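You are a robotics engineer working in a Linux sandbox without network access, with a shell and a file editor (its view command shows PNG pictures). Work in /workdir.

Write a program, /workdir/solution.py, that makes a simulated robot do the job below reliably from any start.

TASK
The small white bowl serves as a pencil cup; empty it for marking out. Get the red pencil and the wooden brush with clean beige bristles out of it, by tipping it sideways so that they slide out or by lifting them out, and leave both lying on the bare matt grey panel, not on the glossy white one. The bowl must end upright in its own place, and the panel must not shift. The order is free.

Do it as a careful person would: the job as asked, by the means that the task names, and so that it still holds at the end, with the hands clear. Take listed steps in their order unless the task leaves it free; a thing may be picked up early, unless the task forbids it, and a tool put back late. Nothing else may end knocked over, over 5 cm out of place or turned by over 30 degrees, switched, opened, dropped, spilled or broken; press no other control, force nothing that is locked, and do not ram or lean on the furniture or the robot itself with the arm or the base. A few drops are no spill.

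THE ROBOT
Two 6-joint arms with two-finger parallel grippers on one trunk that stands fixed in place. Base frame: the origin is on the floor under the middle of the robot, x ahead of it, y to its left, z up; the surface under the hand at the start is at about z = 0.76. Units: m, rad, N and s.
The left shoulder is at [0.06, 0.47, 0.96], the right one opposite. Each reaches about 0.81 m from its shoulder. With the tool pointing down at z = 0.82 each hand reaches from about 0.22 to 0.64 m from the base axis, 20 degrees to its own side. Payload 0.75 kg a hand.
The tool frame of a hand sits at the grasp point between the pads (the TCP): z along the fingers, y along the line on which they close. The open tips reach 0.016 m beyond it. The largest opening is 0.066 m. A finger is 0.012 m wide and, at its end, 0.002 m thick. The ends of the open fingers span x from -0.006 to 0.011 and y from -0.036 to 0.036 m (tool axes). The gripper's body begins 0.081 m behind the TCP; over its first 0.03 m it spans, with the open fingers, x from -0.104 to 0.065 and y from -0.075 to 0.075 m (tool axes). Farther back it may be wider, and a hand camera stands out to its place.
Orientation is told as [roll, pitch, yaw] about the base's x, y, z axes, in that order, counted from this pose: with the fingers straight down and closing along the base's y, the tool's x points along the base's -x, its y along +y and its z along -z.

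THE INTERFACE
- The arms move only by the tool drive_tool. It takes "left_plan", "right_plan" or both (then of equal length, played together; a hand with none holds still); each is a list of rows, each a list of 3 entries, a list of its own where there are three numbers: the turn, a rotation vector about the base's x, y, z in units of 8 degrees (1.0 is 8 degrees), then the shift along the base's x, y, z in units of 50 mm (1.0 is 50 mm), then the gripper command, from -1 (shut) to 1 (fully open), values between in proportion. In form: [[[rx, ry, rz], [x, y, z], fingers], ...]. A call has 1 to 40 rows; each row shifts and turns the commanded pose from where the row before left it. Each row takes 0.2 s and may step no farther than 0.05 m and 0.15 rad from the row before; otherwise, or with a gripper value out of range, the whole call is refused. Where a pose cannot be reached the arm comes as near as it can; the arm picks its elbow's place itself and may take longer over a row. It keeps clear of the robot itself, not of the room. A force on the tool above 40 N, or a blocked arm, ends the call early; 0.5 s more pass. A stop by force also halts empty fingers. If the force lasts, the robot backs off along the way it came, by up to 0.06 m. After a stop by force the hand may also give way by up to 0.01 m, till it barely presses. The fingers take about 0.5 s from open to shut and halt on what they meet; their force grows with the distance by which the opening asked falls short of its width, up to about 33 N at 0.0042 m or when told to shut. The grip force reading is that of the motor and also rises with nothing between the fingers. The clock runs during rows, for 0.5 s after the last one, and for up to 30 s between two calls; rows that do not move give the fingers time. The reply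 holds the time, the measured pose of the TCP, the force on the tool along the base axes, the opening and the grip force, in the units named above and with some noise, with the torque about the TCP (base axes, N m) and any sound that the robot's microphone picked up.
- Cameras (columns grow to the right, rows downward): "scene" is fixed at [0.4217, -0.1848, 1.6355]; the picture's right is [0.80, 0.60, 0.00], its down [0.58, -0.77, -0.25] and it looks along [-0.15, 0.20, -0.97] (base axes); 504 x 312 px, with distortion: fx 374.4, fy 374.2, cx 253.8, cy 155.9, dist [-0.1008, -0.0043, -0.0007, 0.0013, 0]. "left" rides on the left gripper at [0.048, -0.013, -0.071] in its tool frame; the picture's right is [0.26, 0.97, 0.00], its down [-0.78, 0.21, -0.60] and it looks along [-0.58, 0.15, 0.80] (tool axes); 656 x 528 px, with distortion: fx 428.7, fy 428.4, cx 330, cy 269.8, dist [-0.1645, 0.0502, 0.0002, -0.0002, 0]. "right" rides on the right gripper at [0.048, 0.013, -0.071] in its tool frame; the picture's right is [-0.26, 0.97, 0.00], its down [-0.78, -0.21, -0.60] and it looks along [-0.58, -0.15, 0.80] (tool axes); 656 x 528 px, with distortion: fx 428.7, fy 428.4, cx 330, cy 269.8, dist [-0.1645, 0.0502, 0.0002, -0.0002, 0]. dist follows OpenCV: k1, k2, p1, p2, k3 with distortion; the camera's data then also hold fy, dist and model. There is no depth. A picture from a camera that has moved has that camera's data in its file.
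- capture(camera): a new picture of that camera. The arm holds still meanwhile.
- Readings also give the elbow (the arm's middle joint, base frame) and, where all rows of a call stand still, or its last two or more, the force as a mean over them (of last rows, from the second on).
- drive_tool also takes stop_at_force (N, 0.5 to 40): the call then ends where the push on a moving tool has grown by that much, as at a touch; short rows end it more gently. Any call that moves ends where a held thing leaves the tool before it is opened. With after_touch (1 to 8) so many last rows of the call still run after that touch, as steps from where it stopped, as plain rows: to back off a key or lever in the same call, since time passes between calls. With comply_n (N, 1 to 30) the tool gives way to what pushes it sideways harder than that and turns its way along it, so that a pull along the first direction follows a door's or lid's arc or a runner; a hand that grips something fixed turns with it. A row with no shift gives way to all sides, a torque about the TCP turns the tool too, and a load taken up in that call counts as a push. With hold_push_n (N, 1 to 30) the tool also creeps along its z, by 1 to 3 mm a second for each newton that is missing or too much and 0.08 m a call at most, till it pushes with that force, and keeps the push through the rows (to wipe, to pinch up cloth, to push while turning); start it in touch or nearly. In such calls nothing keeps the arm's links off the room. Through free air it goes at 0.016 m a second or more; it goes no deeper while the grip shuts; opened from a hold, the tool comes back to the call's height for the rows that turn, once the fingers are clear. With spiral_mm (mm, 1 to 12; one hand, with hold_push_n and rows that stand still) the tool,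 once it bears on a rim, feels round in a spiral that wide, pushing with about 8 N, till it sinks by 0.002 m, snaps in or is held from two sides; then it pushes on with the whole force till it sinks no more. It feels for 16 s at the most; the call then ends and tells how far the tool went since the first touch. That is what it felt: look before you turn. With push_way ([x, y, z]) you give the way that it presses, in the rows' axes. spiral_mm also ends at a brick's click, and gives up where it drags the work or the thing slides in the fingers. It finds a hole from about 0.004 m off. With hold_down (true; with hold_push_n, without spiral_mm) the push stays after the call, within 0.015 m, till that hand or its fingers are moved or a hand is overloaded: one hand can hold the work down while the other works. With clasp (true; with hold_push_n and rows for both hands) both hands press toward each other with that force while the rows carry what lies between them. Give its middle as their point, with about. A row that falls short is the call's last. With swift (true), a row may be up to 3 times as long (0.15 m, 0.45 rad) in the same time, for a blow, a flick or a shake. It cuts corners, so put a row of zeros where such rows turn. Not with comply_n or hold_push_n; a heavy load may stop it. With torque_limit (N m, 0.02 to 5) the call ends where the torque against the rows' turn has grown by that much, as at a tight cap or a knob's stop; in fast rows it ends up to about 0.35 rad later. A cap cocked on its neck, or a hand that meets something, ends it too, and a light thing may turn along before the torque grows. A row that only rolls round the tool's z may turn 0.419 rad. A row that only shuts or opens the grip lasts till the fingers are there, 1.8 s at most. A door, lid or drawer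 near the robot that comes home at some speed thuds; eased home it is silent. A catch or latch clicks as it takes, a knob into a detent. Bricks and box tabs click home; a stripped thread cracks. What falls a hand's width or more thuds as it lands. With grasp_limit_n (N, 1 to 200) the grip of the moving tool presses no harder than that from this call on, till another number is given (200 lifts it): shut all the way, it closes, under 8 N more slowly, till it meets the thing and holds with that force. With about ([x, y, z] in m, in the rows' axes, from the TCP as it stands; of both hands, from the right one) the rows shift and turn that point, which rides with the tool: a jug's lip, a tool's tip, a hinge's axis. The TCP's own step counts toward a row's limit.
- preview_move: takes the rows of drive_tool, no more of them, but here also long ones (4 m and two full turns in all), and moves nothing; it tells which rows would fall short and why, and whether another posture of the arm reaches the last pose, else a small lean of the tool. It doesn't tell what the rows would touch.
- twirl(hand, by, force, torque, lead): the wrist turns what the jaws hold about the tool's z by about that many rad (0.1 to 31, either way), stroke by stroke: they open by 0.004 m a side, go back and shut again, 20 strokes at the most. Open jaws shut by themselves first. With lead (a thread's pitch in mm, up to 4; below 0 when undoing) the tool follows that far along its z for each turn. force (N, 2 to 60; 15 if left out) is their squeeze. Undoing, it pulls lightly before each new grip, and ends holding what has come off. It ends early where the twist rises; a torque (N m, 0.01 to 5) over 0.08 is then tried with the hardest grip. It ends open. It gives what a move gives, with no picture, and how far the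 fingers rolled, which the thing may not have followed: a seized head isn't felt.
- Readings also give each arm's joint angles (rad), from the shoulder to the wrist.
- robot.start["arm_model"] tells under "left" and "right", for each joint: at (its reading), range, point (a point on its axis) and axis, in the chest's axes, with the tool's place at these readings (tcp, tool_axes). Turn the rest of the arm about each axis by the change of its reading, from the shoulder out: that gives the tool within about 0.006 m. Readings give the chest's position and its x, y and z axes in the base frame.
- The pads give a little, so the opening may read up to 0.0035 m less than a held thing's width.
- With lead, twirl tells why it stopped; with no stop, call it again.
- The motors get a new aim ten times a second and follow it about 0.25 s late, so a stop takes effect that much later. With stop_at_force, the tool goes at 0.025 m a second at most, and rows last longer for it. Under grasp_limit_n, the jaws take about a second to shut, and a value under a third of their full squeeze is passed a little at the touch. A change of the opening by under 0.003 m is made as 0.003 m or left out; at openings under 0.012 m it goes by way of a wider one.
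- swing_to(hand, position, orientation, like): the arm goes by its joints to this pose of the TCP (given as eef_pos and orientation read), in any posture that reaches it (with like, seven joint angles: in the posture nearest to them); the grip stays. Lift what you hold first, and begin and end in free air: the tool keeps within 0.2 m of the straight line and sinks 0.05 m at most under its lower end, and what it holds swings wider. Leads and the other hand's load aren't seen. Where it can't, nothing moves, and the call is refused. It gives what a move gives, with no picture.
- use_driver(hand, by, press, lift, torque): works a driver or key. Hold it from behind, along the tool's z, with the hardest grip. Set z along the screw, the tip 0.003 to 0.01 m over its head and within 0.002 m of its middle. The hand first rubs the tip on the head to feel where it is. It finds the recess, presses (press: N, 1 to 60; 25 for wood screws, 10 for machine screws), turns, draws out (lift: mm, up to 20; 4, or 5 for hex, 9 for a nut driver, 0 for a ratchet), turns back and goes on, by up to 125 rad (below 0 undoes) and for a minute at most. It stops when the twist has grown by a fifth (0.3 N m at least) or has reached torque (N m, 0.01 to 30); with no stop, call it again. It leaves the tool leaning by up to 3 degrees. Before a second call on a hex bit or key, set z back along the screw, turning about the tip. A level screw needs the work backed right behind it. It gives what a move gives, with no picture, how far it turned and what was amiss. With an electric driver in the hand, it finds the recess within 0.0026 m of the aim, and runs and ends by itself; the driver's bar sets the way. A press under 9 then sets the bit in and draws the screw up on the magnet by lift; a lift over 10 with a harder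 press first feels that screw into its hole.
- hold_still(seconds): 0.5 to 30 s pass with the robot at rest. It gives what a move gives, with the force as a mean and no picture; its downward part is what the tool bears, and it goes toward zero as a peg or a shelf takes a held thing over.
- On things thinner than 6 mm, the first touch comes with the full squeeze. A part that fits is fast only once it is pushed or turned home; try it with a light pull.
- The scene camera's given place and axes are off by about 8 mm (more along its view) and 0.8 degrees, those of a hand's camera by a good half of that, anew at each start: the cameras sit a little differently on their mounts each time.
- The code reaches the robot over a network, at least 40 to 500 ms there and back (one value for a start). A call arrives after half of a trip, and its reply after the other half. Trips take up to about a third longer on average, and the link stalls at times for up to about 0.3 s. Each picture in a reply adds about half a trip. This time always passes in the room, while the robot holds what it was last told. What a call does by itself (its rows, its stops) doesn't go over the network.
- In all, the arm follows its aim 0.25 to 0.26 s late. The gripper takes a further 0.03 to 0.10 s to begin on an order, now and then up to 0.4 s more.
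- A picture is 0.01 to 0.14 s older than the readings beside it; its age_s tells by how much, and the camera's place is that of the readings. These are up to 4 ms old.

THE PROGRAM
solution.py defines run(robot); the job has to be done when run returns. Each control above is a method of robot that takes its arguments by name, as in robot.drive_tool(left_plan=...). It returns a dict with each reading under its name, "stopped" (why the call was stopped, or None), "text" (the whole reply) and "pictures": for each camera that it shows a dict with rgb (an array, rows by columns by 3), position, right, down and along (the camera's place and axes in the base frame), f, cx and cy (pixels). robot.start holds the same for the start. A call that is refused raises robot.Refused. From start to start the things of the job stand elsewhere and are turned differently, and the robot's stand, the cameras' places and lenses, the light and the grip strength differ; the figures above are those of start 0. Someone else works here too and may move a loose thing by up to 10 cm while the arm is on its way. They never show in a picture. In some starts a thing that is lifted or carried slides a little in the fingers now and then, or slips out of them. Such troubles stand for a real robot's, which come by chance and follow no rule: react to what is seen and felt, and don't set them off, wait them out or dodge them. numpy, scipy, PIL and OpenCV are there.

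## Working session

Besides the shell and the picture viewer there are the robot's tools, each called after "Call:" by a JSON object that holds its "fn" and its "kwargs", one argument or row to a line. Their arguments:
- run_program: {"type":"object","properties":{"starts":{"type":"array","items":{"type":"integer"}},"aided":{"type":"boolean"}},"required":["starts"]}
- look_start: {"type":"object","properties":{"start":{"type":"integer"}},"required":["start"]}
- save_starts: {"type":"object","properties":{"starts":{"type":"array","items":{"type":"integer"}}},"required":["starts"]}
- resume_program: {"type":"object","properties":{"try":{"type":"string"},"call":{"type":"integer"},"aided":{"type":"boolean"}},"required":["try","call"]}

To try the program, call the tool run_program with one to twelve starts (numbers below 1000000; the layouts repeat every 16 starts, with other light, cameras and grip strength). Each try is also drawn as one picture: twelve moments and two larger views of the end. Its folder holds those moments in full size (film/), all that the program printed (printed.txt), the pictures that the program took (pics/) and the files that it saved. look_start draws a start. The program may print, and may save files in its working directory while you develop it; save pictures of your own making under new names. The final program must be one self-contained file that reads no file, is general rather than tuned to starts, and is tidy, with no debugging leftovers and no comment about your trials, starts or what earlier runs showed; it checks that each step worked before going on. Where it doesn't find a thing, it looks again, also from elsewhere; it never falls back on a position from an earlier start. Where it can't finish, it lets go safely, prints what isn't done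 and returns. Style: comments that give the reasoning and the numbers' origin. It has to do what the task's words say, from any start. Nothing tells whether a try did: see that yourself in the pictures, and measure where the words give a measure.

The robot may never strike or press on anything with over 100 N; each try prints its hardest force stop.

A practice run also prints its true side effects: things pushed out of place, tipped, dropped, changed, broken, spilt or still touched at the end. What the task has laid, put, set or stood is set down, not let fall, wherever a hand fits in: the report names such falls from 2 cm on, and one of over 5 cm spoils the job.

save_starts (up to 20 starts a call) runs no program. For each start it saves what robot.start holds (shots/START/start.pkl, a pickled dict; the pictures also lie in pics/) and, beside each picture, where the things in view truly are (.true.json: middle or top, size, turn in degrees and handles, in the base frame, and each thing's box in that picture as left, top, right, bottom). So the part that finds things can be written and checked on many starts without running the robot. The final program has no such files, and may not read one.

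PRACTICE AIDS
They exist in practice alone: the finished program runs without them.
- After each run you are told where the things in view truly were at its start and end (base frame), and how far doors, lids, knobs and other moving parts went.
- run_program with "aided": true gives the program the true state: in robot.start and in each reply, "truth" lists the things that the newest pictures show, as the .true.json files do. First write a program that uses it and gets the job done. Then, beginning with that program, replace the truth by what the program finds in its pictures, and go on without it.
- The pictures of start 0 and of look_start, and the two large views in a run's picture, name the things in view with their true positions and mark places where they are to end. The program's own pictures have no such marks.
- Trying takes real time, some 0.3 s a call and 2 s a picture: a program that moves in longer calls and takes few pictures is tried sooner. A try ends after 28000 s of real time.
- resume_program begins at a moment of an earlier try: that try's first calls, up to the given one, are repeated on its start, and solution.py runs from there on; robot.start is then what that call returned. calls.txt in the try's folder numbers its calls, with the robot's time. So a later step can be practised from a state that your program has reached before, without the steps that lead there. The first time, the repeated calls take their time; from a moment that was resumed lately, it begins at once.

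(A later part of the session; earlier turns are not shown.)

View /workdir/view/lefts.png

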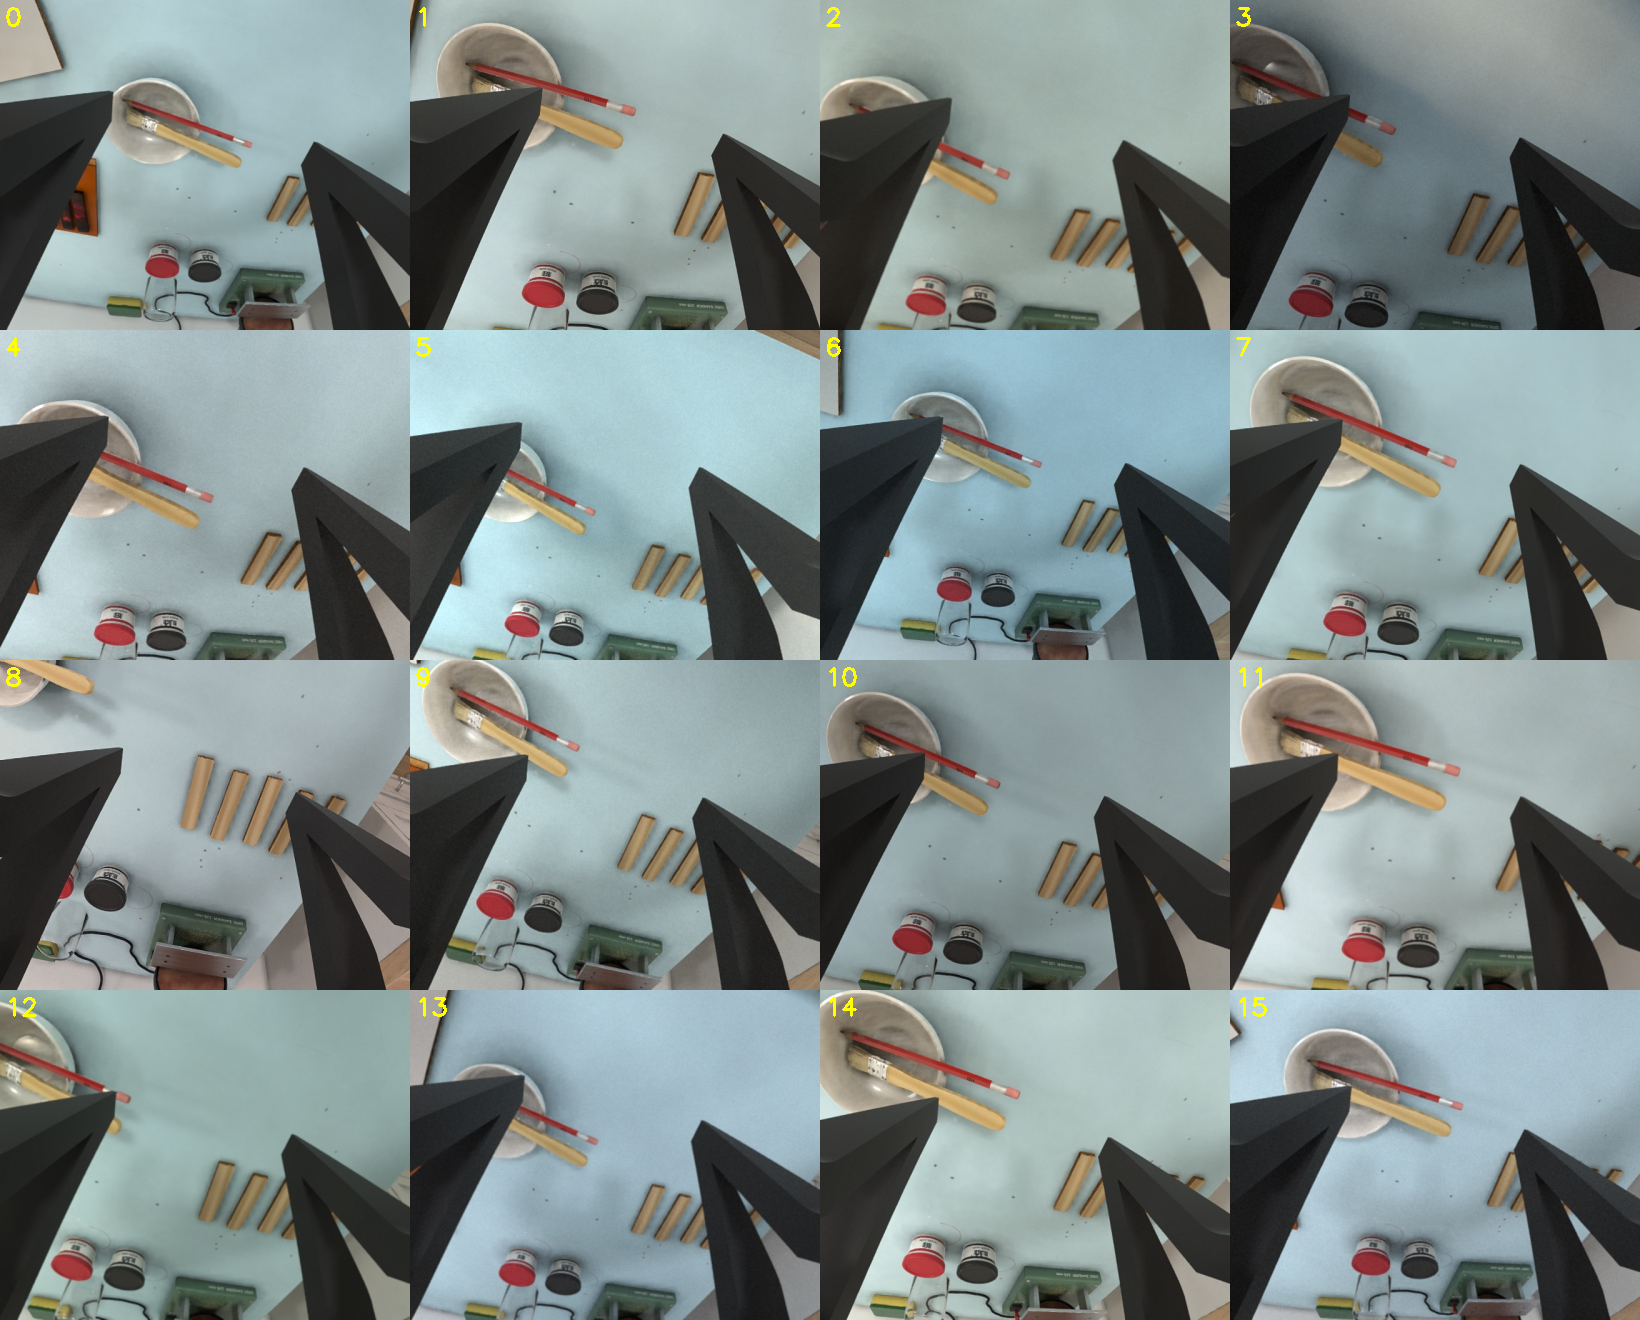

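```bash
cd /workdir; cat > solution.py <<'EOF'
import numpy as np, pickle, time
def show(tag, r):
    print(tag, r['stopped'], list(r['pictures']) if 'pictures' in r else None)
    print(r['text'])
def run(robot):
    print([a for a in dir(robot) if not a.startswith('_')])
    print(robot.start.keys())
    z=[0,0,0]
    r=robot.drive_tool(right_plan=[[z,z,1]])
    show('still',r); print(r.keys())
    r=robot.drive_tool(right_plan=[[z,[0.5,-0.5,0],1]]*2)
    print(r['time'],r['right_eef_pos'],r['right_orientation'],list(r['pictures']))
    for i in range(3):
        r=robot.drive_tool(right_plan=[[z,z,1]])
        print(r['time'],r['right_eef_pos'],r['right_orientation'],list(r['pictures']))
    for i in range(6):
        r=robot.drive_tool(right_plan=[[z,[0,0,-0.04],1]])
        print(r['time'],r['right_eef_pos'],r['right_orientation'],r['right_force'])
    for i in range(6):
        r=robot.drive_tool(right_plan=[[z,[0.04,0,0],1]])
        print(r['time'],r['right_eef_pos'],r['right_orientation'],r['right_force'])
    r=robot.preview_move(right_plan=[[z,[4,4,0],1]])
    print(r)
    r=robot.capture(camera='scene')
    show('cap',r); print(r.keys())
    r=robot.hold_still(seconds=0.5)
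    show('hold',r)
    for g in (0.5,0,-0.5,-0.8,-1,1):
        r=robot.drive_tool(right_plan=[[z,z,g]])
        print(g,r['time'],r['right_grip_width'],r['right_grip_force'])
    r=robot.swing_to(hand='right',position=[0.35,-0.15,0.95],orientation=[0,0,1.0])
    show('swing',r)
    r=robot.capture(camera='right')
    print(r.get('truth'))
EOF
```

```text
(no output)
```

Call:
{"fn": "run_program", "kwargs": {
  "starts": [0],
  "aided": true
}}

```text
start 0: the program ran to its end; ended at 33 s after 28 calls; force stops 0; side effects: none; picture: runs/002_start0/film.png
truly, at the start (base frame, m): pencil middle [0.435, 0.149, 0.81], turned -90.0 degrees; bare panel top [0.348, -0.121, 0.768], turned -72.0 degrees; paint brush middle [0.46, 0.149, 0.809], turned -93.0 degrees; bare panel middle [0.348, -0.121, 0.764], turned -70.0 degrees; small bowl middle [0.45, 0.11, 0.786], turned -90.0 degrees; painted board middle [0.655, -0.064, 0.764], turned -91.0 degrees; unpainted slat middle [0.58, 0.35, 0.764], turned -89.0 degrees; pink-and-green slat middle [0.682, -0.038, 0.772], turned -90.0 degrees; red-streaked slat middle [0.682, -0.072, 0.772], turned -92.0 degrees; blue-dabbed slat middle [0.681, -0.105, 0.772], turned -91.0 degrees; red-blotched slat middle [0.682, -0.009, 0.772], turned -88.0 degrees; red-tipped slat middle [0.677, -0.132, 0.772], turned -92.0 degrees
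truly, at the end (base frame, m): pencil middle [0.435, 0.149, 0.81], turned -90.0 degrees; bare panel top [0.348, -0.121, 0.768], turned -72.0 degrees; paint brush middle [0.46, 0.149, 0.809], turned -93.0 degrees; bare panel middle [0.348, -0.121, 0.764], turned -70.0 degrees; small bowl middle [0.45, 0.11, 0.786], turned -90.0 degrees; painted board middle [0.655, -0.064, 0.764], turned -91.0 degrees; paper sheet middle [0.65, -0.25, 0.76], its own corners [[0.502, -0.145, 0.76], [0.502, -0.355, 0.761], [0.798, -0.355, 0.761], [0.799, -0.145, 0.76]], 100% lying open; glued panel middle [0.657, -0.243, 0.764], turned -88.0 degrees; red-tipped slat middle [0.677, -0.132, 0.772], turned -92.0 degrees; blue-dabbed slat middle [0.681, -0.105, 0.772], turned -91.0 degrees; red-streaked slat middle [0.682, -0.072, 0.772], turned -92.0 degrees; pink-and-green slat middle [0.682, -0.038, 0.772], turned -90.0 degrees; red-blotched slat middle [0.682, -0.009, 0.772], turned -88.0 degrees; unpainted slat middle [0.58, 0.35, 0.764], turned -89.0 degrees
rientation: [0.007, 0.04, 0.998]
right_force: [12.3, 14.8, -0.6]
right_ft_torque: [-0.13, 0.22, -0.07]
right_grip_width: 0.066
right_grip_force: 0.1
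right_joint angles: [0.84, 0.332, 0.0, 1.55, 0.0, 1.302, -0.159]
right_elbow: [0.1632, -0.355, 1.2241]
chest position: [-0.0, -0.0001, 0.9598]
chest axes: [[1.0, 0.0, 0.0], [0.0, 1.0, 0.0], [0.0, 0.0, 1.0]]
[{'name': 'pencil', 'centre': [0.435, 0.149, 0.81], 'size': [0.172, 0.008, 0.008], 'yaw': -90.0, 'tilt': 23, 'foot_top_z': [0.778, 0.842]}, {'name': 'bare panel', 'top': [0.348, -0.121, 0.768], 'size': [0.14, 0.18], 'yaw': -72.0}, {'name': 'paint brush', 'centre': [0.46, 0.149, 0.809], 'size': [0.165, 0.019, 0.009], 'yaw': -93.0, 'tilt': 20, 'foot_top_z': [0.776, 0.842]}, {'name': 'bare panel', 'centre': [0.348, -0.121, 0.764], 'size': [0.149, 0.191, 0.008], 'yaw': -70.0, 'tilt': 0, 'foot_top_z': [0.76, 0.768]}, {'name': 'small bowl', 'centre': [0.45, 0.11, 0.786], 'size': [0.12, 0.117, 0.051], 'yaw': -90.0, 'tilt': 0, 'foot_top_z': [0.76, 0.811]}, {'name': 'painted board', 'centre': [0.655, -0.064, 0.764], 'size': [0.17, 0.2, 0.008], 'yaw': -91.0, 'tilt': 0, 'foot_top_z': [0.76, 0.768]}, {'name': 'paper sheet', 'centre': [0.65, -0.25, 0.76], 'corners': [[0.798, -0.355, 0.761], [0.799, -0.145, 0.76], [0.502, -0.145, 0.76], [0.502, -0.355, 0.761]], 'top_z': 0.761, 'own_corners': [[0.502, -0.145, 0.76], [0.502, -0.355, 0.761], [0.798, -0.355, 0.761], [0.799, -0.145, 0.76]], 'lies_open': 1.0}, {'name': 'glued panel', 'centre': [0.657, -0.243, 0.764], 'size': [0.155, 0.191, 0.008], 'yaw': -88.0, 'tilt': 0, 'foot_top_z': [0.76, 0.768]}, {'name': 'red-tipped slat', 'centre': [0.677, -0.132, 0.772], 'size': [0.022, 0.11, 0.008], 'yaw': -92.0, 'tilt': 0, 'foot_top_z': [0.768, 0.776]}, {'name': 'blue-dabbed slat', 'centre': [0.681, -0.105, 0.772], 'size': [0.021, 0.11, 0.008], 'yaw': -91.0, 'tilt': 0, 'foot_top_z': [0.768, 0.776]}, {'name': 'red-streaked slat', 'centre': [0.682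, -0.072, 0.772], 'size': [0.022, 0.11, 0.008], 'yaw': -92.0, 'tilt': 0, 'foot_top_z': [0.768, 0.776]}, {'name': 'pink-and-green slat', 'centre': [0.682, -0.038, 0.772], 'size': [0.021, 0.11, 0.008], 'yaw': -90.0, 'tilt': 0, 'foot_top_z': [0.768, 0.776]}, {'name': 'red-blotched slat', 'centre': [0.682, -0.009, 0.772], 'size': [0.021, 0.11, 0.008], 'yaw': -88.0, 'tilt': 0, 'foot_top_z': [0.768, 0.776]}, {'name': 'unpainted slat', 'centre': [0.58, 0.35, 0.764], 'size': [0.022, 0.11, 0.008], 'yaw': -89.0, 'tilt': 0, 'foot_top_z': [0.76, 0.768]}]
```

```bash
cd /workdir; ls -R runs/002_start0 | head -70; grep -v "^\[{" runs/002_start0/printed.txt | cut -c1-700 | grep -v "^left_\|^chest"; cat runs/002_start0/calls.txt | cut -c1-150 | head -8
```

```text
runs/002_start0:
calls.txt
film
film.png
pics
printed.txt
solution.py

runs/002_start0/film:
00_0s.png
01_6s.png
02_6s.png
03_11s.png
04_17s.png
05_17s.png
06_20s.png
07_20s.png
08_25s.png
09_32s.png
10_32s.png
11_33s.png

runs/002_start0/pics:
000_left.json
000_left.png
000_right.json
000_right.png
000_scene.json
000_scene.png
022_scene.json
022_scene.png
033_right.json
033_right.png
['Refused', 'start']
dict_keys(['stopped', 'text', 'time', 'left_eef_pos', 'left_orientation', 'left_force', 'left_ft_torque', 'left_grip_width', 'left_grip_force', 'left_joint angles', 'left_elbow', 'right_eef_pos', 'right_orientation', 'right_force', 'right_ft_torque', 'right_grip_width', 'right_grip_force', 'right_joint angles', 'right_elbow', 'chest position', 'chest axes', 'truth', 'pictures', 'arm_model'])
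still None []
time: 1.0
right_eef_pos: [0.2841, -0.0565, 0.9504]
right_orientation: [-0.014, 0.007, 0.002]
right_force: [-4.1, -7.2, -2.1]
right_mean force: [-4.9, -8.27, -3.42]
right_ft_torque: [0.3, -0.2, 0.0]
right_grip_width: 0.066
right_grip_force: 0.0
right_joint angles: [1.075, 0.429, 0.0, 1.335, 0.0, 1.393, 1.072]
right_elbow: [0.145, -0.3131, 1.2081]
right joints allow a turn about the tool's z of: [1.92, -4.014]
dict_keys(['stopped', 'text', 'time', 'left_eef_pos', 'left_orientation', 'left_force', 'left_mean force', 'left_ft_torque', 'left_grip_width', 'left_grip_force', 'left_joint angles', 'left_elbow', 'right_eef_pos', 'right_orientation', 'right_force', 'right_mean force', 'right_ft_torque', 'right_grip_width', 'right_grip_force', 'right_joint angles', 'right_elbow', "right joints allow a turn about the tool's z of", 'chest position', 'chest axes', 'truth', 'pictures'])
2.3 [0.3345, -0.1045, 0.9418] [-0.033, 0.024, 0.0] []
3.5 [0.3347, -0.1052, 0.9423] [-0.033, 0.024, 0.0] []
4.6 [0.3347, -0.1053, 0.9423] [-0.031, 0.024, 0.0] []
5.7 [0.3347, -0.1054, 0.9424] [-0.031, 0.024, 0.0] []
6.8 [0.3349, -0.1053, 0.9425] [-0.03, 0.023, 0.0] [7.8, 11.7, 0.5]
7.9 [0.3351, -0.1051, 0.9413] [-0.028, 0.021, 0.002] [12.2, 16.7, 1.4]
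9.0 [0.3346, -0.1059, 0.9385] [-0.028, 0.021, 0.002] [11.7, 16.3, 2.2]
10.1 [0.3349, -0.1055, 0.9382] [-0.025, 0.019, 0.002] [10.2, 13.8, 3.4]
11.2 [0.3348, -0.1058, 0.9364] [-0.023, 0.017, 0.002] [9.7, 13.6, 1.6]
12.3 [0.3349, -0.1055, 0.936] [-0.021, 0.016, 0.002] [7.9, 12.0, 2.6]
13.4 [0.3348, -0.1057, 0.9353] [-0.021, 0.016, 0.002] [2.3, 4.8, -0.2]
14.6 [0.3363, -0.1066, 0.9355] [-0.021, 0.016, 0.0] [-2.1, -1.9, -3.1]
15.7 [0.3377, -0.1067, 0.9356] [-0.018, 0.014, 0.0] [-1.3, -1.0, -0.3]
16.7 [0.3395, -0.1066, 0.9366] [-0.014, 0.011, 0.0] [-8.5, -9.9, -5.1]
17.9 [0.3409, -0.1068, 0.9375] [-0.012, 0.011, 0.0] [-8.8, -11.0, -4.5]
19.0 [0.3434, -0.1058, 0.941] [-0.007, 0.005, 0.0] [-10.9, -11.9, -4.9]
{'stopped': None, 'text': 'right hand would fall short: row 1 (row 1: the arm is stretched; short by 0.168 m and 0.0 rad; no clear posture reaches the last pose from here)', 'right hand would fall short': 'row 1 (row 1: the arm is stretched; short by 0.168 m and 0.0 rad; no clear posture reaches the last pose from here)', 'truth': [{'name': 'pencil', 'centre': [0.435, 0.149, 0.81], 'size': [0.172, 0.008, 0.008], 'yaw': -90.0, 'tilt': 23, 'foot_top_z': [0.778, 0.842]}, {'name': 'bare panel', 'top': [0.348, -0.121, 0.768], 'size': [0.14, 0.18], 'yaw': -72.0}, {'name': 'paint brush', 'centre': [0.46, 0.149, 0.809], 'size': [0.165, 0.019, 0.009], 'yaw': -93.0, 'tilt': 20, 'foot_top_z': [0.776, 0
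cap None ['scene']
taken
dict_keys(['stopped', 'text', 'taken', 'truth', 'pictures'])
hold None []
time: 21.4
right_eef_pos: [0.3439, -0.1055, 0.9415]
right_orientation: [-0.005, 0.005, -0.002]
right_force: [-9.6, -10.8, -3.2]
right_mean force: [-9.48, -11.07, -3.71]
right_ft_torque: [0.33, -0.23, -0.05]
right_grip_width: 0.066
right_grip_force: 0.2
right_joint angles: [0.909, 0.401, 0.0, 1.41, 0.0, 1.337, 0.909]
right_elbow: [0.1659, -0.3339, 1.213]
0.5 22.7 0.05 0.0
0 24.1 0.033 0.2
-0.5 25.4 0.017 0.0
-0.8 26.6 0.0061 0.1
-1 28.0 0.0 25.5
1 29.9 0.066 0.0
swing None []
time: 31.7
right_eef_pos: [0.3481, -0.1492, 0.9331]
right_orientation: [0.007, 0.04, 0.998]
right_force: [12.3, 14.8, -0.6]
right_ft_torque: [-0.13, 0.22, -0.07]
right_grip_width: 0.066
right_grip_force: 0.1
right_joint angles: [0.84, 0.332, 0.0, 1.55, 0.0, 1.302, -0.159]
right_elbow: [0.1632, -0.355, 1.2241]
1 1.0 s drive_tool
2 2.3 s drive_tool
3 3.5 s drive_tool
4 4.6 s drive_tool
5 5.7 s drive_tool
6 6.8 s drive_tool
7 7.9 s drive_tool
8 9.0 s drive_tool
```

View /workdir/runs/002_start0/film.png

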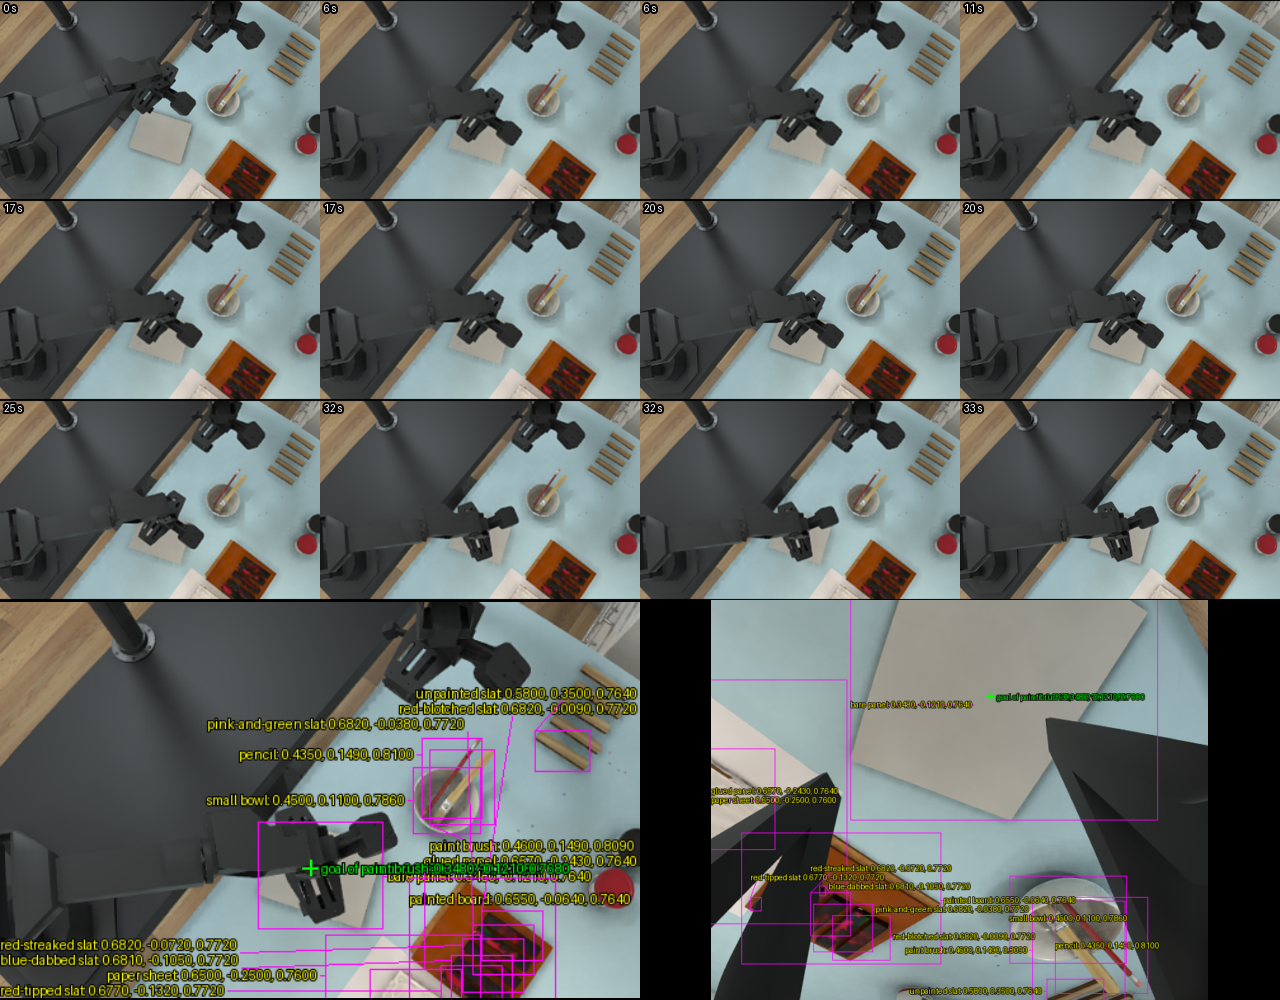

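```bash
mkdir -p /workdir/dev; cd /workdir; cat > dev/kin0.py <<'EOF'
import numpy as np, pickle, time, cv2
from scipy.spatial.transform import Rotation as Rot
DOWN=np.diag([-1.,1,-1])
def rv(v): return Rot.from_rotvec(v).as_matrix()
def logr(R): return Rot.from_matrix(R).as_rotvec()
def rpy2R(o): return Rot.from_euler('xyz',o).as_matrix()@DOWN
def R2rpy(R): return Rot.from_matrix(R@DOWN.T).as_euler('xyz')
J=[0,1,3,4,5,6]
class Kin:
    def __init__(s,start,side):
        m=start['arm_model'][side]; c=np.array([0,0,0.96])
        s.q0=np.array(m['at'])[J]; s.pt=np.array(m['point'])[J]+c
        s.ax=np.array(m['axis'])[J]; s.ax/=np.linalg.norm(s.ax,axis=1)[:,None]
        s.rng=np.array(m['range'])[J]
        s.p0=np.array(m['tcp'])+c; s.R0=Rot.from_matrix(np.array(m['tool_axes']).T).as_matrix()
    def fk(s,q,jac=False):
        R=np.eye(3); t=np.zeros(3); A=[];P=[]
        for a,p,d in zip(s.ax,s.pt,q-s.q0):
            A.append(R@a);P.append(R@p+t)
            Rj=cv2.Rodrigues(a*d)[0]; t=t+R@(p-Rj@p); R=R@Rj
        p=R@s.p0+t; Rt=R@s.R0
        if jac:
            A=np.array(A);P=np.array(P)
            return p,Rt,np.vstack([np.cross(A,p-P).T,A.T])
        return p,Rt
    def ik(s,p,R,q):
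        q=q.copy()
        for i in range(60):
            pp,RR,Jm=s.fk(q,True); e=np.r_[p-pp,logr(R@RR.T)]
            if np.linalg.norm(e)<1e-6: return q,True
            d=np.linalg.solve(Jm.T@Jm+1e-5*np.eye(6),Jm.T@e); q+=d*min(1,0.3/max(abs(d).max(),1e-9))
            q=np.clip(q,s.rng[:,0],s.rng[:,1])
        return q,False
EOF
cat > dev/exp1.py <<'EOF'
def run(robot):
    log=[]
    rng=np.random.default_rng(0)
    for side,p0,o0 in (('right',[0.36,-0.15,0.92],[0,0,0.3]),('left',[0.44,0.16,0.95],[-0.15,0,-1.57])):
        K=Kin(robot.start,side)
        r=robot.swing_to(hand=side,position=p0,orientation=o0)
        p,R=np.array(p0),rpy2R(o0)
        q,ok=K.ik(p,R,np.array(r[side+'_joint angles'])[J])
        qc=q.copy()
        def rec(r,tag):
            log.append(dict(side=side,tag=tag,qc=qc.copy(),p=p.copy(),R=R.copy(),r={k:v for k,v in r.items() if k not in('truth','pictures','text')}))
        rec(r,'swing')
        for i in range(70):
            amp=[0.05,0.015,0.005][i%3]
            qn=(q if i%3==0 else qc)+rng.normal(size=6)*amp*np.array([1,.6,.6,1,1,1])
            n=int(rng.choice([1,2,5]))
            rows=[]
            qa=qc.copy()
            n=max(n,int(np.linalg.norm(K.fk(qn)[0]-p)/0.04)+1,int(np.linalg.norm(logr(K.fk(qn)[1]@R.T))/0.12)+1)
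            for k in range(n):
                pn,Rn=K.fk(qa+(qn-qa)*(k+1)/n)
                rows.append([(logr(Rn@R.T)/np.radians(8)).tolist(),((pn-p)/0.05).tolist(),1]); p,R=pn,Rn
            qc=qn
            r=robot.drive_tool(**{side+'_plan':rows}); rec(r,f'move{n}')
            if i%5==0:
                r=robot.hold_still(seconds=1.0); rec(r,'hold')
        if side=='right':
            robot.swing_to(hand=side,position=[0.33,-0.3,0.98],orientation=[0,0,0])
    pickle.dump((log,{k:v for k,v in robot.start.items() if k!='pictures'}),open('exp1.pkl','wb'))
EOF
cat dev/kin0.py dev/exp1.py > solution.py
```

```text
(no output)
```

Call:
{"fn": "run_program", "kwargs": {
  "starts": [0,5]
}}

```text
start 0: the program ran to its end; ended at 274 s after 171 calls; force stops 0; side effects: none; picture: runs/003_start0/film.png
truly, at the start (base frame, m): pencil middle [0.435, 0.149, 0.81], turned -90.0 degrees; bare panel top [0.348, -0.121, 0.768], turned -72.0 degrees; paint brush middle [0.46, 0.149, 0.809], turned -93.0 degrees; bare panel middle [0.348, -0.121, 0.764], turned -70.0 degrees; small bowl middle [0.45, 0.11, 0.786], turned -90.0 degrees; painted board middle [0.655, -0.064, 0.764], turned -91.0 degrees; unpainted slat middle [0.58, 0.35, 0.764], turned -89.0 degrees; pink-and-green slat middle [0.682, -0.038, 0.772], turned -90.0 degrees; red-streaked slat middle [0.682, -0.072, 0.772], turned -92.0 degrees; blue-dabbed slat middle [0.681, -0.105, 0.772], turned -91.0 degrees; red-blotched slat middle [0.682, -0.009, 0.772], turned -88.0 degrees; red-tipped slat middle [0.677, -0.132, 0.772], turned -92.0 degrees
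truly, at the end (base frame, m): pencil middle [0.435, 0.149, 0.81], turned -90.0 degrees; bare panel top [0.348, -0.121, 0.768], turned -72.0 degrees; paint brush middle [0.46, 0.149, 0.809], turned -93.0 degrees; small bowl middle [0.45, 0.11, 0.786], turned -90.0 degrees; bare panel middle [0.348, -0.121, 0.764], turned -70.0 degrees; unpainted slat middle [0.58, 0.35, 0.764], turned -89.0 degrees; glue brush middle [0.54, -0.413, 0.764], turned 38.0 degrees; red-blotched slat middle [0.682, -0.009, 0.772], turned -88.0 degrees; painted board middle [0.655, -0.064, 0.764], turned -91.0 degrees; pink-and-green slat middle [0.682, -0.038, 0.772], turned -90.0 degrees; unpainted slat middle [0.586, 0.398, 0.764], turned -90.0 degrees; red-streaked slat middle [0.682, -0.072, 0.772], turned -92.0 degrees; lid middle [0.78, 0.16, 0.806], turned -90.0 degrees; paper sheet middle [0.65, -0.25, 0.76], its own corners [[0.502, -0.145, 0.76], [0.502, -0.355, 0.761], [0.798, -0.355, 0.761], [0.799, -0.145, 0.76]], 100% lying open; blue-dabbed slat middle [0.681, -0.105, 0.772], turned -91.0 degrees; unpainted slat middle [0.58, 0.446, 0.764], turned -87.0 degrees

start 5: the program ran to its end; ended at 238 s after 171 calls; force stops 0; side effects: none; picture: runs/003_start5/film.png
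truly, at the start (base frame, m): pencil middle [0.485, 0.199, 0.81], turned -90.0 degrees; bare panel top [0.419, -0.128, 0.768], turned -111.0 degrees; paint brush middle [0.51, 0.199, 0.809], turned -93.0 degrees; bare panel middle [0.419, -0.128, 0.764], turned -109.0 degrees; small bowl middle [0.5, 0.16, 0.786], turned -90.0 degrees; glue brush middle [0.59, -0.363, 0.764], turned 38.0 degrees; paper sheet middle [0.7, -0.2, 0.76], its own corners [[0.552, -0.095, 0.76], [0.552, -0.305, 0.761], [0.848, -0.305, 0.761], [0.849, -0.095, 0.76]], 100% lying open; glued panel middle [0.707, -0.193, 0.764], turned -88.0 degrees; red-tipped slat middle [0.727, -0.082, 0.772], turned -92.0 degrees; painted board middle [0.705, -0.014, 0.764], turned -91.0 degrees; unpainted slat middle [0.63, 0.4, 0.764], turned -89.0 degrees; blue-dabbed slat middle [0.731, -0.055, 0.772], turned -91.0 degrees; red-streaked slat middle [0.732, -0.022, 0.772], turned -92.0 degrees; pink-and-green slat middle [0.732, 0.012, 0.772], turned -90.0 degrees; unpainted slat middle [0.636, 0.448, 0.764], turned -90.0 degrees; red-blotched slat middle [0.732, 0.041, 0.772], turned -88.0 degrees
truly, at the end (base frame, m): pencil middle [0.485, 0.199, 0.81], turned -90.0 degrees; bare panel top [0.419, -0.128, 0.768], turned -111.0 degrees; paint brush middle [0.51, 0.199, 0.809], turned -93.0 degrees; small bowl middle [0.5, 0.16, 0.786], turned -90.0 degrees; bare panel middle [0.419, -0.128, 0.764], turned -109.0 degrees; glue brush middle [0.59, -0.363, 0.764], turned 38.0 degrees; chipped pebble middle [0.556, -0.49, 0.768], turned 111.0 degrees; small veined angular pebble middle [0.565, -0.48, 0.767], turned 22.0 degrees; round pebble middle [0.55, -0.506, 0.769], turned -29.0 degrees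; red-blotched slat middle [0.732, 0.041, 0.772], turned -88.0 degrees; painted board middle [0.705, -0.014, 0.764], turned -91.0 degrees; large angular pebble middle [0.579, -0.491, 0.771], turned -136.0 degrees; pink-and-green slat middle [0.732, 0.012, 0.772], turned -90.0 degrees; speckled round pebble middle [0.55, -0.523, 0.767], turned -142.0 degrees; veined angular pebble middle [0.569, -0.514, 0.767], turned 40.0 degrees; unpainted slat middle [0.63, 0.4, 0.764], turned -89.0 degrees
```

```bash
cd /workdir; cat > dev/an1.py <<'EOF'
import sys; sys.path.insert(0,'dev')
from kin0 import *
np.set_printoptions(precision=1,suppress=True,linewidth=200)
log,start=pickle.load(open(sys.argv[1],'rb'))
for side in ('right','left'):
    K=Kin(start,side); prev=None
    print(side)
    for e in [e for e in log if e['side']==side][:32]:
        q=np.array(e['r'][side+'_joint angles'])[J]
        p=np.array(e['r'][side+'_eef_pos'])
        fk=K.fk(q)[0]
        if prev is None: prev=(e['qc'],q)
        print(f"{e['tag']:6s}",'dqc',np.round((e['qc']-prev[0])*1e3).astype(int),'dq',np.round((q-prev[1])*1e3).astype(int),'off',np.round((q-e['qc'])*1e3).astype(int),'perr',(p-e['p'])*1e3,'fk',(fk-p)*1e3)
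        prev=(e['qc'],q)
EOF
python3 dev/an1.py runs/003_start0/exp1.pkl
```

```text
right
swing  dqc [0 0 0 0 0 0] dq [0 0 0 0 0 0] off [ 3 41  0  2  1  1] perr [ -2.5  -1.  -18. ] fk [-0.1  0.3 -0.1]
move2  dqc [  6  -4  19   5 -27  18] dq [  4  -2  15   0 -22  21] off [ 0 43 -4 -4  6  4] perr [ -0.9  -2.  -17.8] fk [-0.1 -0.   0.1]
hold   dqc [0 0 0 0 0 0] dq [ 0 -2  2  0 -2  0] off [ 0 41 -2 -4  4  4] perr [ -1.1  -2.1 -17.8] fk [-0.  -0.   0.4]
move2  dqc [ 14  -6 -11  -9   1 -35] dq [ 10  -6   0  -2   0 -36] off [-4 42  9  4  3  3] perr [ -2.6  -4.7 -20.6] fk [-0.3 -0.1 -0.3]
move2  dqc [-1 -4 -2 -3 -2  2] dq [ 0 -2 -5  0  2 -2] off [-3 43  6  6  7 -1] perr [ -3.3  -4.  -21.1] fk [-0.2 -0.1  0.2]
move2  dqc [-26  55 -26  24  73  19] dq [-17  12 -19  14  64  21] off [ 6  0 13 -4 -2  1] perr [-3.7 -1.8 -3.2] fk [-0.1  0.3 -0.4]
move5  dqc [-11  -8  -4   3 -15  -3] dq [-14   2  -7   5 -10  -2] off [ 3 11 10 -2  3  2] perr [-3.7 -2.3 -7.5] fk [-0.  -0.2  0.2]
move1  dqc [ 3  1  1 -3 -1  4] dq [0 0 0 0 0 0] off [ 0 10  9  1  4 -2] perr [-2.9 -2.4 -6.9] fk [-0.2 -0.3  0.2]
hold   dqc [0 0 0 0 0 0] dq [ 0  1 -2  0  0  0] off [ 0 11  7  1  4 -2] perr [-2.6 -2.2 -6.7] fk [-0.1 -0.1  0.1]
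move2  dqc [ 90 -71  68  50  10   8] dq [ 84 -43  59  46   3   7] off [-5 39 -2 -3 -3 -3] perr [  1.9  -2.3 -16.2] fk [-0.1  0.4  0.4]
move5  dqc [ 22  18  16  20   5 -18] dq [ 22   0  18  22   6 -17] off [-5 21 -1  0 -2 -2] perr [ 1.6 -1.7 -8.5] fk [-0.1  0.  -0.2]
move5  dqc [ 0  2 -4  2  2  3] dq [ 2 -2  2  2  0  0] off [-3 17  5  0 -4 -5] perr [ 0.4 -2.1 -9. ] fk [-0.4 -0.1  0.3]
move2  dqc [-130    5  -93   -2  -71   18] dq [-120    4  -74   -2  -67   22] off [ 7 16 24  0  0 -1] perr [ -7.8  -3.5 -14.1] fk [ 0.3  0.1 -0.4]
move5  dqc [ -4  14  12  10 -33   1] dq [ -7   3  -3   4 -31   0] off [ 3  5  9 -6  2 -2] perr [-2.9 -2.  -5. ] fk [ 0.1 -0.1 -0.2]
hold   dqc [0 0 0 0 0 0] dq [0 0 0 2 0 0] off [ 3  5  9 -4  2 -2] perr [-2.6 -1.9 -5.1] fk [-0.5  0.1 -0.1]
move5  dqc [ 5 -2  5 -7 -3  5] dq [ 0  0  0  0 -5  2] off [-2  7  4  3  0 -5] perr [-0.5 -1.4 -4.7] fk [-0.3  0.2  0.4]
move5  dqc [  34   61   23 -122   42  -76] dq [  31   58   19 -119   35  -70] off [-5  4 -1  5 -7  2] perr [ 2.   0.1 -1.3] fk [-0.3  0.  -0.4]
move5  dqc [  9   5  12 -11  25  -4] dq [ 12   8   9 -12  33  -1] off [-2  7 -3  5  1  5] perr [ 0.5 -0.4 -2.6] fk [-0.1  0.5  0.4]
move2  dqc [ 8 -1 -2  1  5  1] dq [ 7  0  1  0  0 -4] off [-3  8  0  3 -4  0] perr [ 0.7 -0.8 -4.5] fk [0.  0.4 0.8]
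move5  dqc [ -87 -106    0   91  -20    4] dq [-80 -75   2  82 -14   2] off [ 4 39  2 -6  2 -2] perr [ -1.9  -1.1 -17.8] fk [-0.1 -0.2  0.1]
hold   dqc [0 0 0 0 0 0] dq [ 0 -1  0  0  0  0] off [ 4 38  2 -6  2 -2] perr [ -2.   -1.4 -17.6] fk [0.1 0.2 0.3]
move5  dqc [ 13 -12  -6   9 -34   6] dq [  9  -7   0  10 -25  12] off [-1 43  8 -5 10  4] perr [ -3.7  -5.2 -21.8] fk [0.3 0.3 0.2]
move5  dqc [ 1  0  1  3 -4  7] dq [  0  -6   0   9 -12  -2] off [-1 37  8  0  2 -5] perr [ -2.5  -3.  -19.4] fk [0.1 0.1 0.5]
move2  dqc [ 90  79  26 -23  88  45] dq [ 85  44   9 -18  87  40] off [-6  2 -9  5  1 -9] perr [2.8 0.9 1.1] fk [-0.1  0.   0.5]
move1  dqc [ -2  -7 -13   4  -9 -15] dq [ 0  2  0  0 -1 -5] off [-4 11  4  1  9  1] perr [-1.7 -3.6 -5.8] fk [0.4 0.1 0.3]
move2  dqc [-5  1  1  7  0  5] dq [0 0 0 4 0 4] off [ 1 10  3 -1  9  0] perr [-2.4 -1.9 -5.1] fk [-0.1 -0.3  0.2]
hold   dqc [0 0 0 0 0 0] dq [ 0  2 -2  0  0  0] off [ 1 12  1 -1  9  0] perr [-2.1 -1.6 -4.9] fk [-0.  -0.2 -0.3]
move2  dqc [ 28 -90  14 -33 -12  25] dq [ 23 -53   2 -28 -11  21] off [ -4  49 -11   4  10  -4] perr [  0.4  -0.4 -17.3] fk [ 0.2 -0.4 -0.6]
move1  dqc [  6   3  -3 -29  -2 -12] dq [  9  -3   2 -31  -5  -2] off [-1 43 -6  1  7  6] perr [ -0.3  -0.8 -16.5] fk [-0.2 -0.  -0.4]
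move1  dqc [-1  0 -3 -3  0 -7] dq [ 0 -2  0 -2  0 -7] off [ 1 41 -3  2  7  6] perr [ -1.5  -0.7 -16.9] fk [ 0.  -0.2  0.2]
move2  dqc [ -47   65  -67 -106    6  -14] dq [ -49   30  -51 -100   -2  -21] off [-2  6 13  7 -1 -1] perr [-3.3 -2.1 -6.3] fk [ 0.3 -0.1 -0.3]
move1  dqc [ -4  16   0   1 -22  25] dq [  0  19  -5  -3 -16  21] off [ 2  9  8  3  5 -4] perr [-3.6 -1.9 -6.6] fk [-0.   0.1  0.1]
left
swing  dqc [0 0 0 0 0 0] dq [0 0 0 0 0 0] off [ 3  4 14 -3  1  5] perr [-3.3  1.3 -5.7] fk [-0.1 -0.1 -0.3]
move2  dqc [-41 -27  35  -4  39 -65] dq [-42   0  23  -1  34 -68] off [ 3 31  2  0 -4  2] perr [ -0.5  -1.3 -15. ] fk [-0.3  0.1 -0.4]
hold   dqc [0 0 0 0 0 0] dq [0 0 3 0 1 0] off [ 3 31  5  0 -3  2] perr [ -1.3  -0.6 -15.6] fk [-0.2 -0.1 -0.6]
move1  dqc [-16  10  10   5 -12  -2] dq [-17  -2  12   5 -10  -1] off [ 2 19  7  0 -1  3] perr [ -1.7   0.8 -11.5] fk [-0.2 -0.5  0.7]
move2  dqc [-1 -1 -8 -4 -1  8] dq [-2  0 -2 -5 -4  3] off [ 1 20 13  0 -5 -2] perr [ -2.6   1.  -13.3] fk [ 0.3 -0.1  0.4]
move2  dqc [ 129    6  -45 -191   -3   87] dq [ 124   -2  -33 -185   -5   82] off [-4 12 24  6 -6 -7] perr [ -2.9   3.9 -13.5] fk [-0.1 -0.6  0.6]
move1  dqc [ 26  -4   1 -11 -18 -11] dq [ 28   0 -14 -14  -7  -3] off [-2 17 10  3  4  1] perr [ -1.6   2.6 -11.1] fk [-0.4 -0.1  0.4]
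move5  dqc [ 7  0 -2  1  1 -3] dq [ 8  0 -1 -2 -2  0] off [-1 17 11  0  1  4] perr [ -1.6   2.1 -11.1] fk [-0.2  0.1 -0. ]
hold   dqc [0 0 0 0 0 0] dq [ 0  0 -2  0  0  0] off [-1 17  9  0  1  4] perr [ -1.4   1.7 -10.7] fk [-0.   0.1  0.1]
move5  dqc [-46 -40   3 238 -74   5] dq [-43  -1  -9 234 -61   1] off [ 2 56 -3 -4 14  1] perr [ -1.5   0.6 -27.5] fk [-0.2  0.3  0. ]
move5  dqc [  7 -15  -7  18   4   0] dq [  5 -21   0  15 -10   4] off [ 0 50  4 -8 -1  5] perr [  0.7   0.5 -26.3] fk [ 0.2  0.3 -0.4]
move1  dqc [ 2  2 -2 -1  1 -3] dq [ 2 -4 -2  6  2 -4] off [ 0 44  4  0  1  4] perr [  0.2   0.5 -23.3] fk [-0.3 -0.4 -0.1]
move5  dqc [ -1  41  73  44 -24 -22] dq [  0   4  70  36 -27 -24] off [ 1  8  1 -8 -2  2] perr [ 0.9  0.6 -3.6] fk [-0.3 -0.1 -0.7]
move1  dqc [ 5 -7 -7 -4 11 -8] dq [ 0  0  0  6  4 -3] off [ -4  14   8   2 -10   6] perr [ 0.9  1.1 -9.6] fk [ 0.2 -0.   0.2]
hold   dqc [0 0 0 0 0 0] dq [2 1 0 0 3 0] off [-2 15  8  2 -7  6] perr [ 0.4  1.3 -9.6] fk [-0.5 -0.6 -0.2]
move5  dqc [ 1  0  4  3  2 -2] dq [ 1  0  5  0  0 -4] off [-2 16  8 -1 -8  4] perr [  0.3   1.2 -10.2] fk [ 0.2  0.1 -0. ]
move5  dqc [  19   61  -62 -172   91  -41] dq [  20   48  -55 -168   96  -35] off [-1  3 15  3 -4 10] perr [-2.3  2.  -5.7] fk [ 0.2 -0.   0.1]
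move1  dqc [ -4   3  12   4  12 -18] dq [  1   3   0  -2   9 -19] off [ 4  4  3 -3 -7  9] perr [-0.6 -1.7 -3.1] fk [0.1 0.4 0.2]
move5  dqc [ 0  0  3  1  4 -3] dq [-1  2  7  2  2 -4] off [ 3  5  8 -2 -9  8] perr [-0.4 -0.8 -4.4] fk [-0.5  0.1 -0.5]
move3  dqc [ -66  -65   -3   58 -130  126] dq [ -67  -26   -6   58 -121  116] off [ 2 44  5 -2  0 -2] perr [ -1.1   0.6 -24.1] fk [-0.2 -0.1  0.4]
hold   dqc [0 0 0 0 0 0] dq [-2  0  0  1 -1  0] off [ 0 44  5 -1 -1 -2] perr [ -0.7   1.  -23.2] fk [ 0.1 -0.  -0.5]
move5  dqc [-5 -8 -3  2 23 -2] dq [-1 -7  2  0 19  0] off [ 4 45 10 -3 -5  0] perr [ -1.7   0.2 -25.6] fk [-0.4 -0.5  0.1]
move2  dqc [ 7  2  3 -2  4  0] dq [0 0 0 0 3 0] off [-3 43  7  0 -5  1] perr [  0.8   1.7 -23.2] fk [-0.3 -0.2 -0.4]
move2  dqc [ 32  13 -28  80  59 -63] dq [ 33  -2 -24  77  60 -58] off [-1 28 11 -3 -4  6] perr [ -0.4   1.9 -17.3] fk [0.2 0.  0.3]
move5  dqc [-10  12 -11  -2   5  -2] dq [-7  2 -9  0  5 -7] off [ 2 18 13 -1 -5  0] perr [ -2.1   0.6 -12.2] fk [ 0.1  0.  -0.5]
move5  dqc [-4 -3  1 -5  3 -8] dq [-5  0 -2 -2  4 -5] off [ 1 20 10  2 -4  3] perr [ -1.3   0.2 -12.4] fk [-0.4 -0.  -0.5]
hold   dqc [0 0 0 0 0 0] dq [-2  0  0  0  0  0] off [-1 20 10  2 -4  3] perr [ -1.2   0.3 -12.3] fk [ 0.2  0.6 -0.6]
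move5  dqc [-38 -17  53 -57 -50 -49] dq [-37  -2  44 -54 -44 -47] off [ 0 35  1  5  3  5] perr [ -1.4   0.1 -17.9] fk [ 0.1 -0.1  0.3]
move1  dqc [-23   0 -10 -20  -3  34] dq [-22   0   0 -22  -4  28] off [ 1 35 12  4  2 -1] perr [ -3.2   1.2 -20.6] fk [-0.1 -0.3  0.1]
move5  dqc [ 4  1  2 -7 -2  1] dq [ 0  0 -4 -4 -1  0] off [-3 34  5  6  3 -3] perr [ -1.1   1.4 -18.4] fk [-0.5 -0.1  0. ]
move1  dqc [ 17  31 -31  15  19 -81] dq [ 17   9 -40   7  22 -68] off [-3 12 -3 -2  7 10] perr [ 0.5  1.3 -5.2] fk [0.1 0.5 0. ]
move5  dqc [ 7 14 16  1 13 14] dq [ 7  5 18  4  2  0] off [-3  3 -2  1 -5 -4] perr [ 2.2  0.5 -1.3] fk [-0.4 -0.3  0. ]
```

```bash
cd /workdir; cat > dev/arm0.py <<'EOF'
class Arm:
    def __init__(s,robot,side):
        s.robot,s.side=robot,side; s.K=Kin(robot.start,side); s.g=1.0
        s.take(robot.start); s.p,s.R=s.pr.copy(),s.Rr.copy()
    def take(s,r):
        s.r=r; s.pr=np.array(r[s.side+'_eef_pos']); s.Rr=rpy2R(r[s.side+'_orientation']); s.q=np.array(r[s.side+'_joint angles'])[J]
    def go(s,p,R,g=None,step=0.03):
        if g is not None: s.g=g
        p=np.array(p,float); w=logr(R@s.R.T); d=p-s.p
        n=int(max(np.linalg.norm(d)/step,np.linalg.norm(w)/0.14))+1
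        r=s.robot.drive_tool(**{s.side+'_plan':[[(w/n/np.radians(8)).tolist(),(d/n/0.05).tolist(),s.g]]*n})
        if r['stopped']: print('stopped',r['stopped'])
        s.p,s.R=p,R; s.take(r); return r
def thing(r,name):
    return [t for t in r['truth'] if t['name']==name]
def pose(yaw,pitch=0,roll=0):
    "yaw about z; pitch>0 leans the fingers toward the tool's -x"
    return rv([0,0,yaw])@DOWN@rv([0,-pitch,0])@rv([roll,0,0])
EOF
cat > dev/exp2.py <<'EOF'
def run(robot):
    log=[]
    L,Rt=Arm(robot,'left'),Arm(robot,'right')
    def snap(a,tag):
        r=robot.capture(camera=a.side if a else 'scene')
        log.append(dict(tag=tag,side=a.side if a else 'scene',pic=list(r['pictures'].values())[0],p=a and a.pr,R=a and a.Rr,q=a and a.q,w=a and a.r[a.side+'_grip_width'],truth=r['truth']))
        return r
    Rt.go([0.3,-0.42,1.0],pose(0)); L.go([0.3,0.42,1.0],pose(0))
    r=snap(None,'scene')
    P=np.array([t['top'] for t in thing(r,'bare panel') if 'top' in t][0]); B=np.array(thing(r,'small bowl')[0]['centre'])
    d=np.radians
    for yaw,pitch,h in ((0,0,0.2),(0,0,0.12),(60,0,0.14),(120,0,0.14),(-40,0,0.14),(0,-15,0.14),(0,15,0.14),(60,20,0.14),(60,0,0.07)):
        R=pose(d(yaw),d(pitch)); Rt.go(P+[0,0,h]+0.03*R[:,0]*[1,1,0],R); snap(Rt,f'panel {yaw} {pitch} {h}')
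    Rt.go(Rt.p+[0,0,0.1],Rt.R); Rt.go([0.3,-0.42,1.0],pose(0))
    for yaw,pitch,h,back in ((-90,0,0.2,0.08),(-90,0,0.14,0.08),(-60,0,0.14,0.08),(-120,0,0.14,0.08),(-90,10,0.10,0.08),(-90,10,0.085,0.08)):
        R=pose(d(yaw),d(pitch)); L.go(B+[0,back,h],R); snap(L,f'bowl {yaw} {pitch} {h}')
    for g in (0,-1,1):
        L.go(L.p,L.R,g); snap(L,f'grip {g}')
    L.go(L.p+[0,0,0.08],L.R)
    S=np.array([0.06,0.47,0]); u=(P-S)*[1,1,0]; dist=np.linalg.norm(u); u/=dist
    for dy,pitch,h in ((0,10,0.2),(0,20,0.12),(-30,20,0.14),(30,20,0.14)):
        R=pose(np.arctan2(u[1],u[0])+d(dy),d(pitch)); L.go(S+u*min(dist-0.05,0.60)+[0,0,0.768+h],R); snap(L,f'panel {dy} {pitch} {h}')
    pickle.dump((log,{k:v for k,v in robot.start.items() if k!='pictures'}),open('exp2.pkl','wb'))
EOF
cat dev/kin0.py dev/arm0.py dev/exp2.py > solution.py
```

```text
(no output)
```

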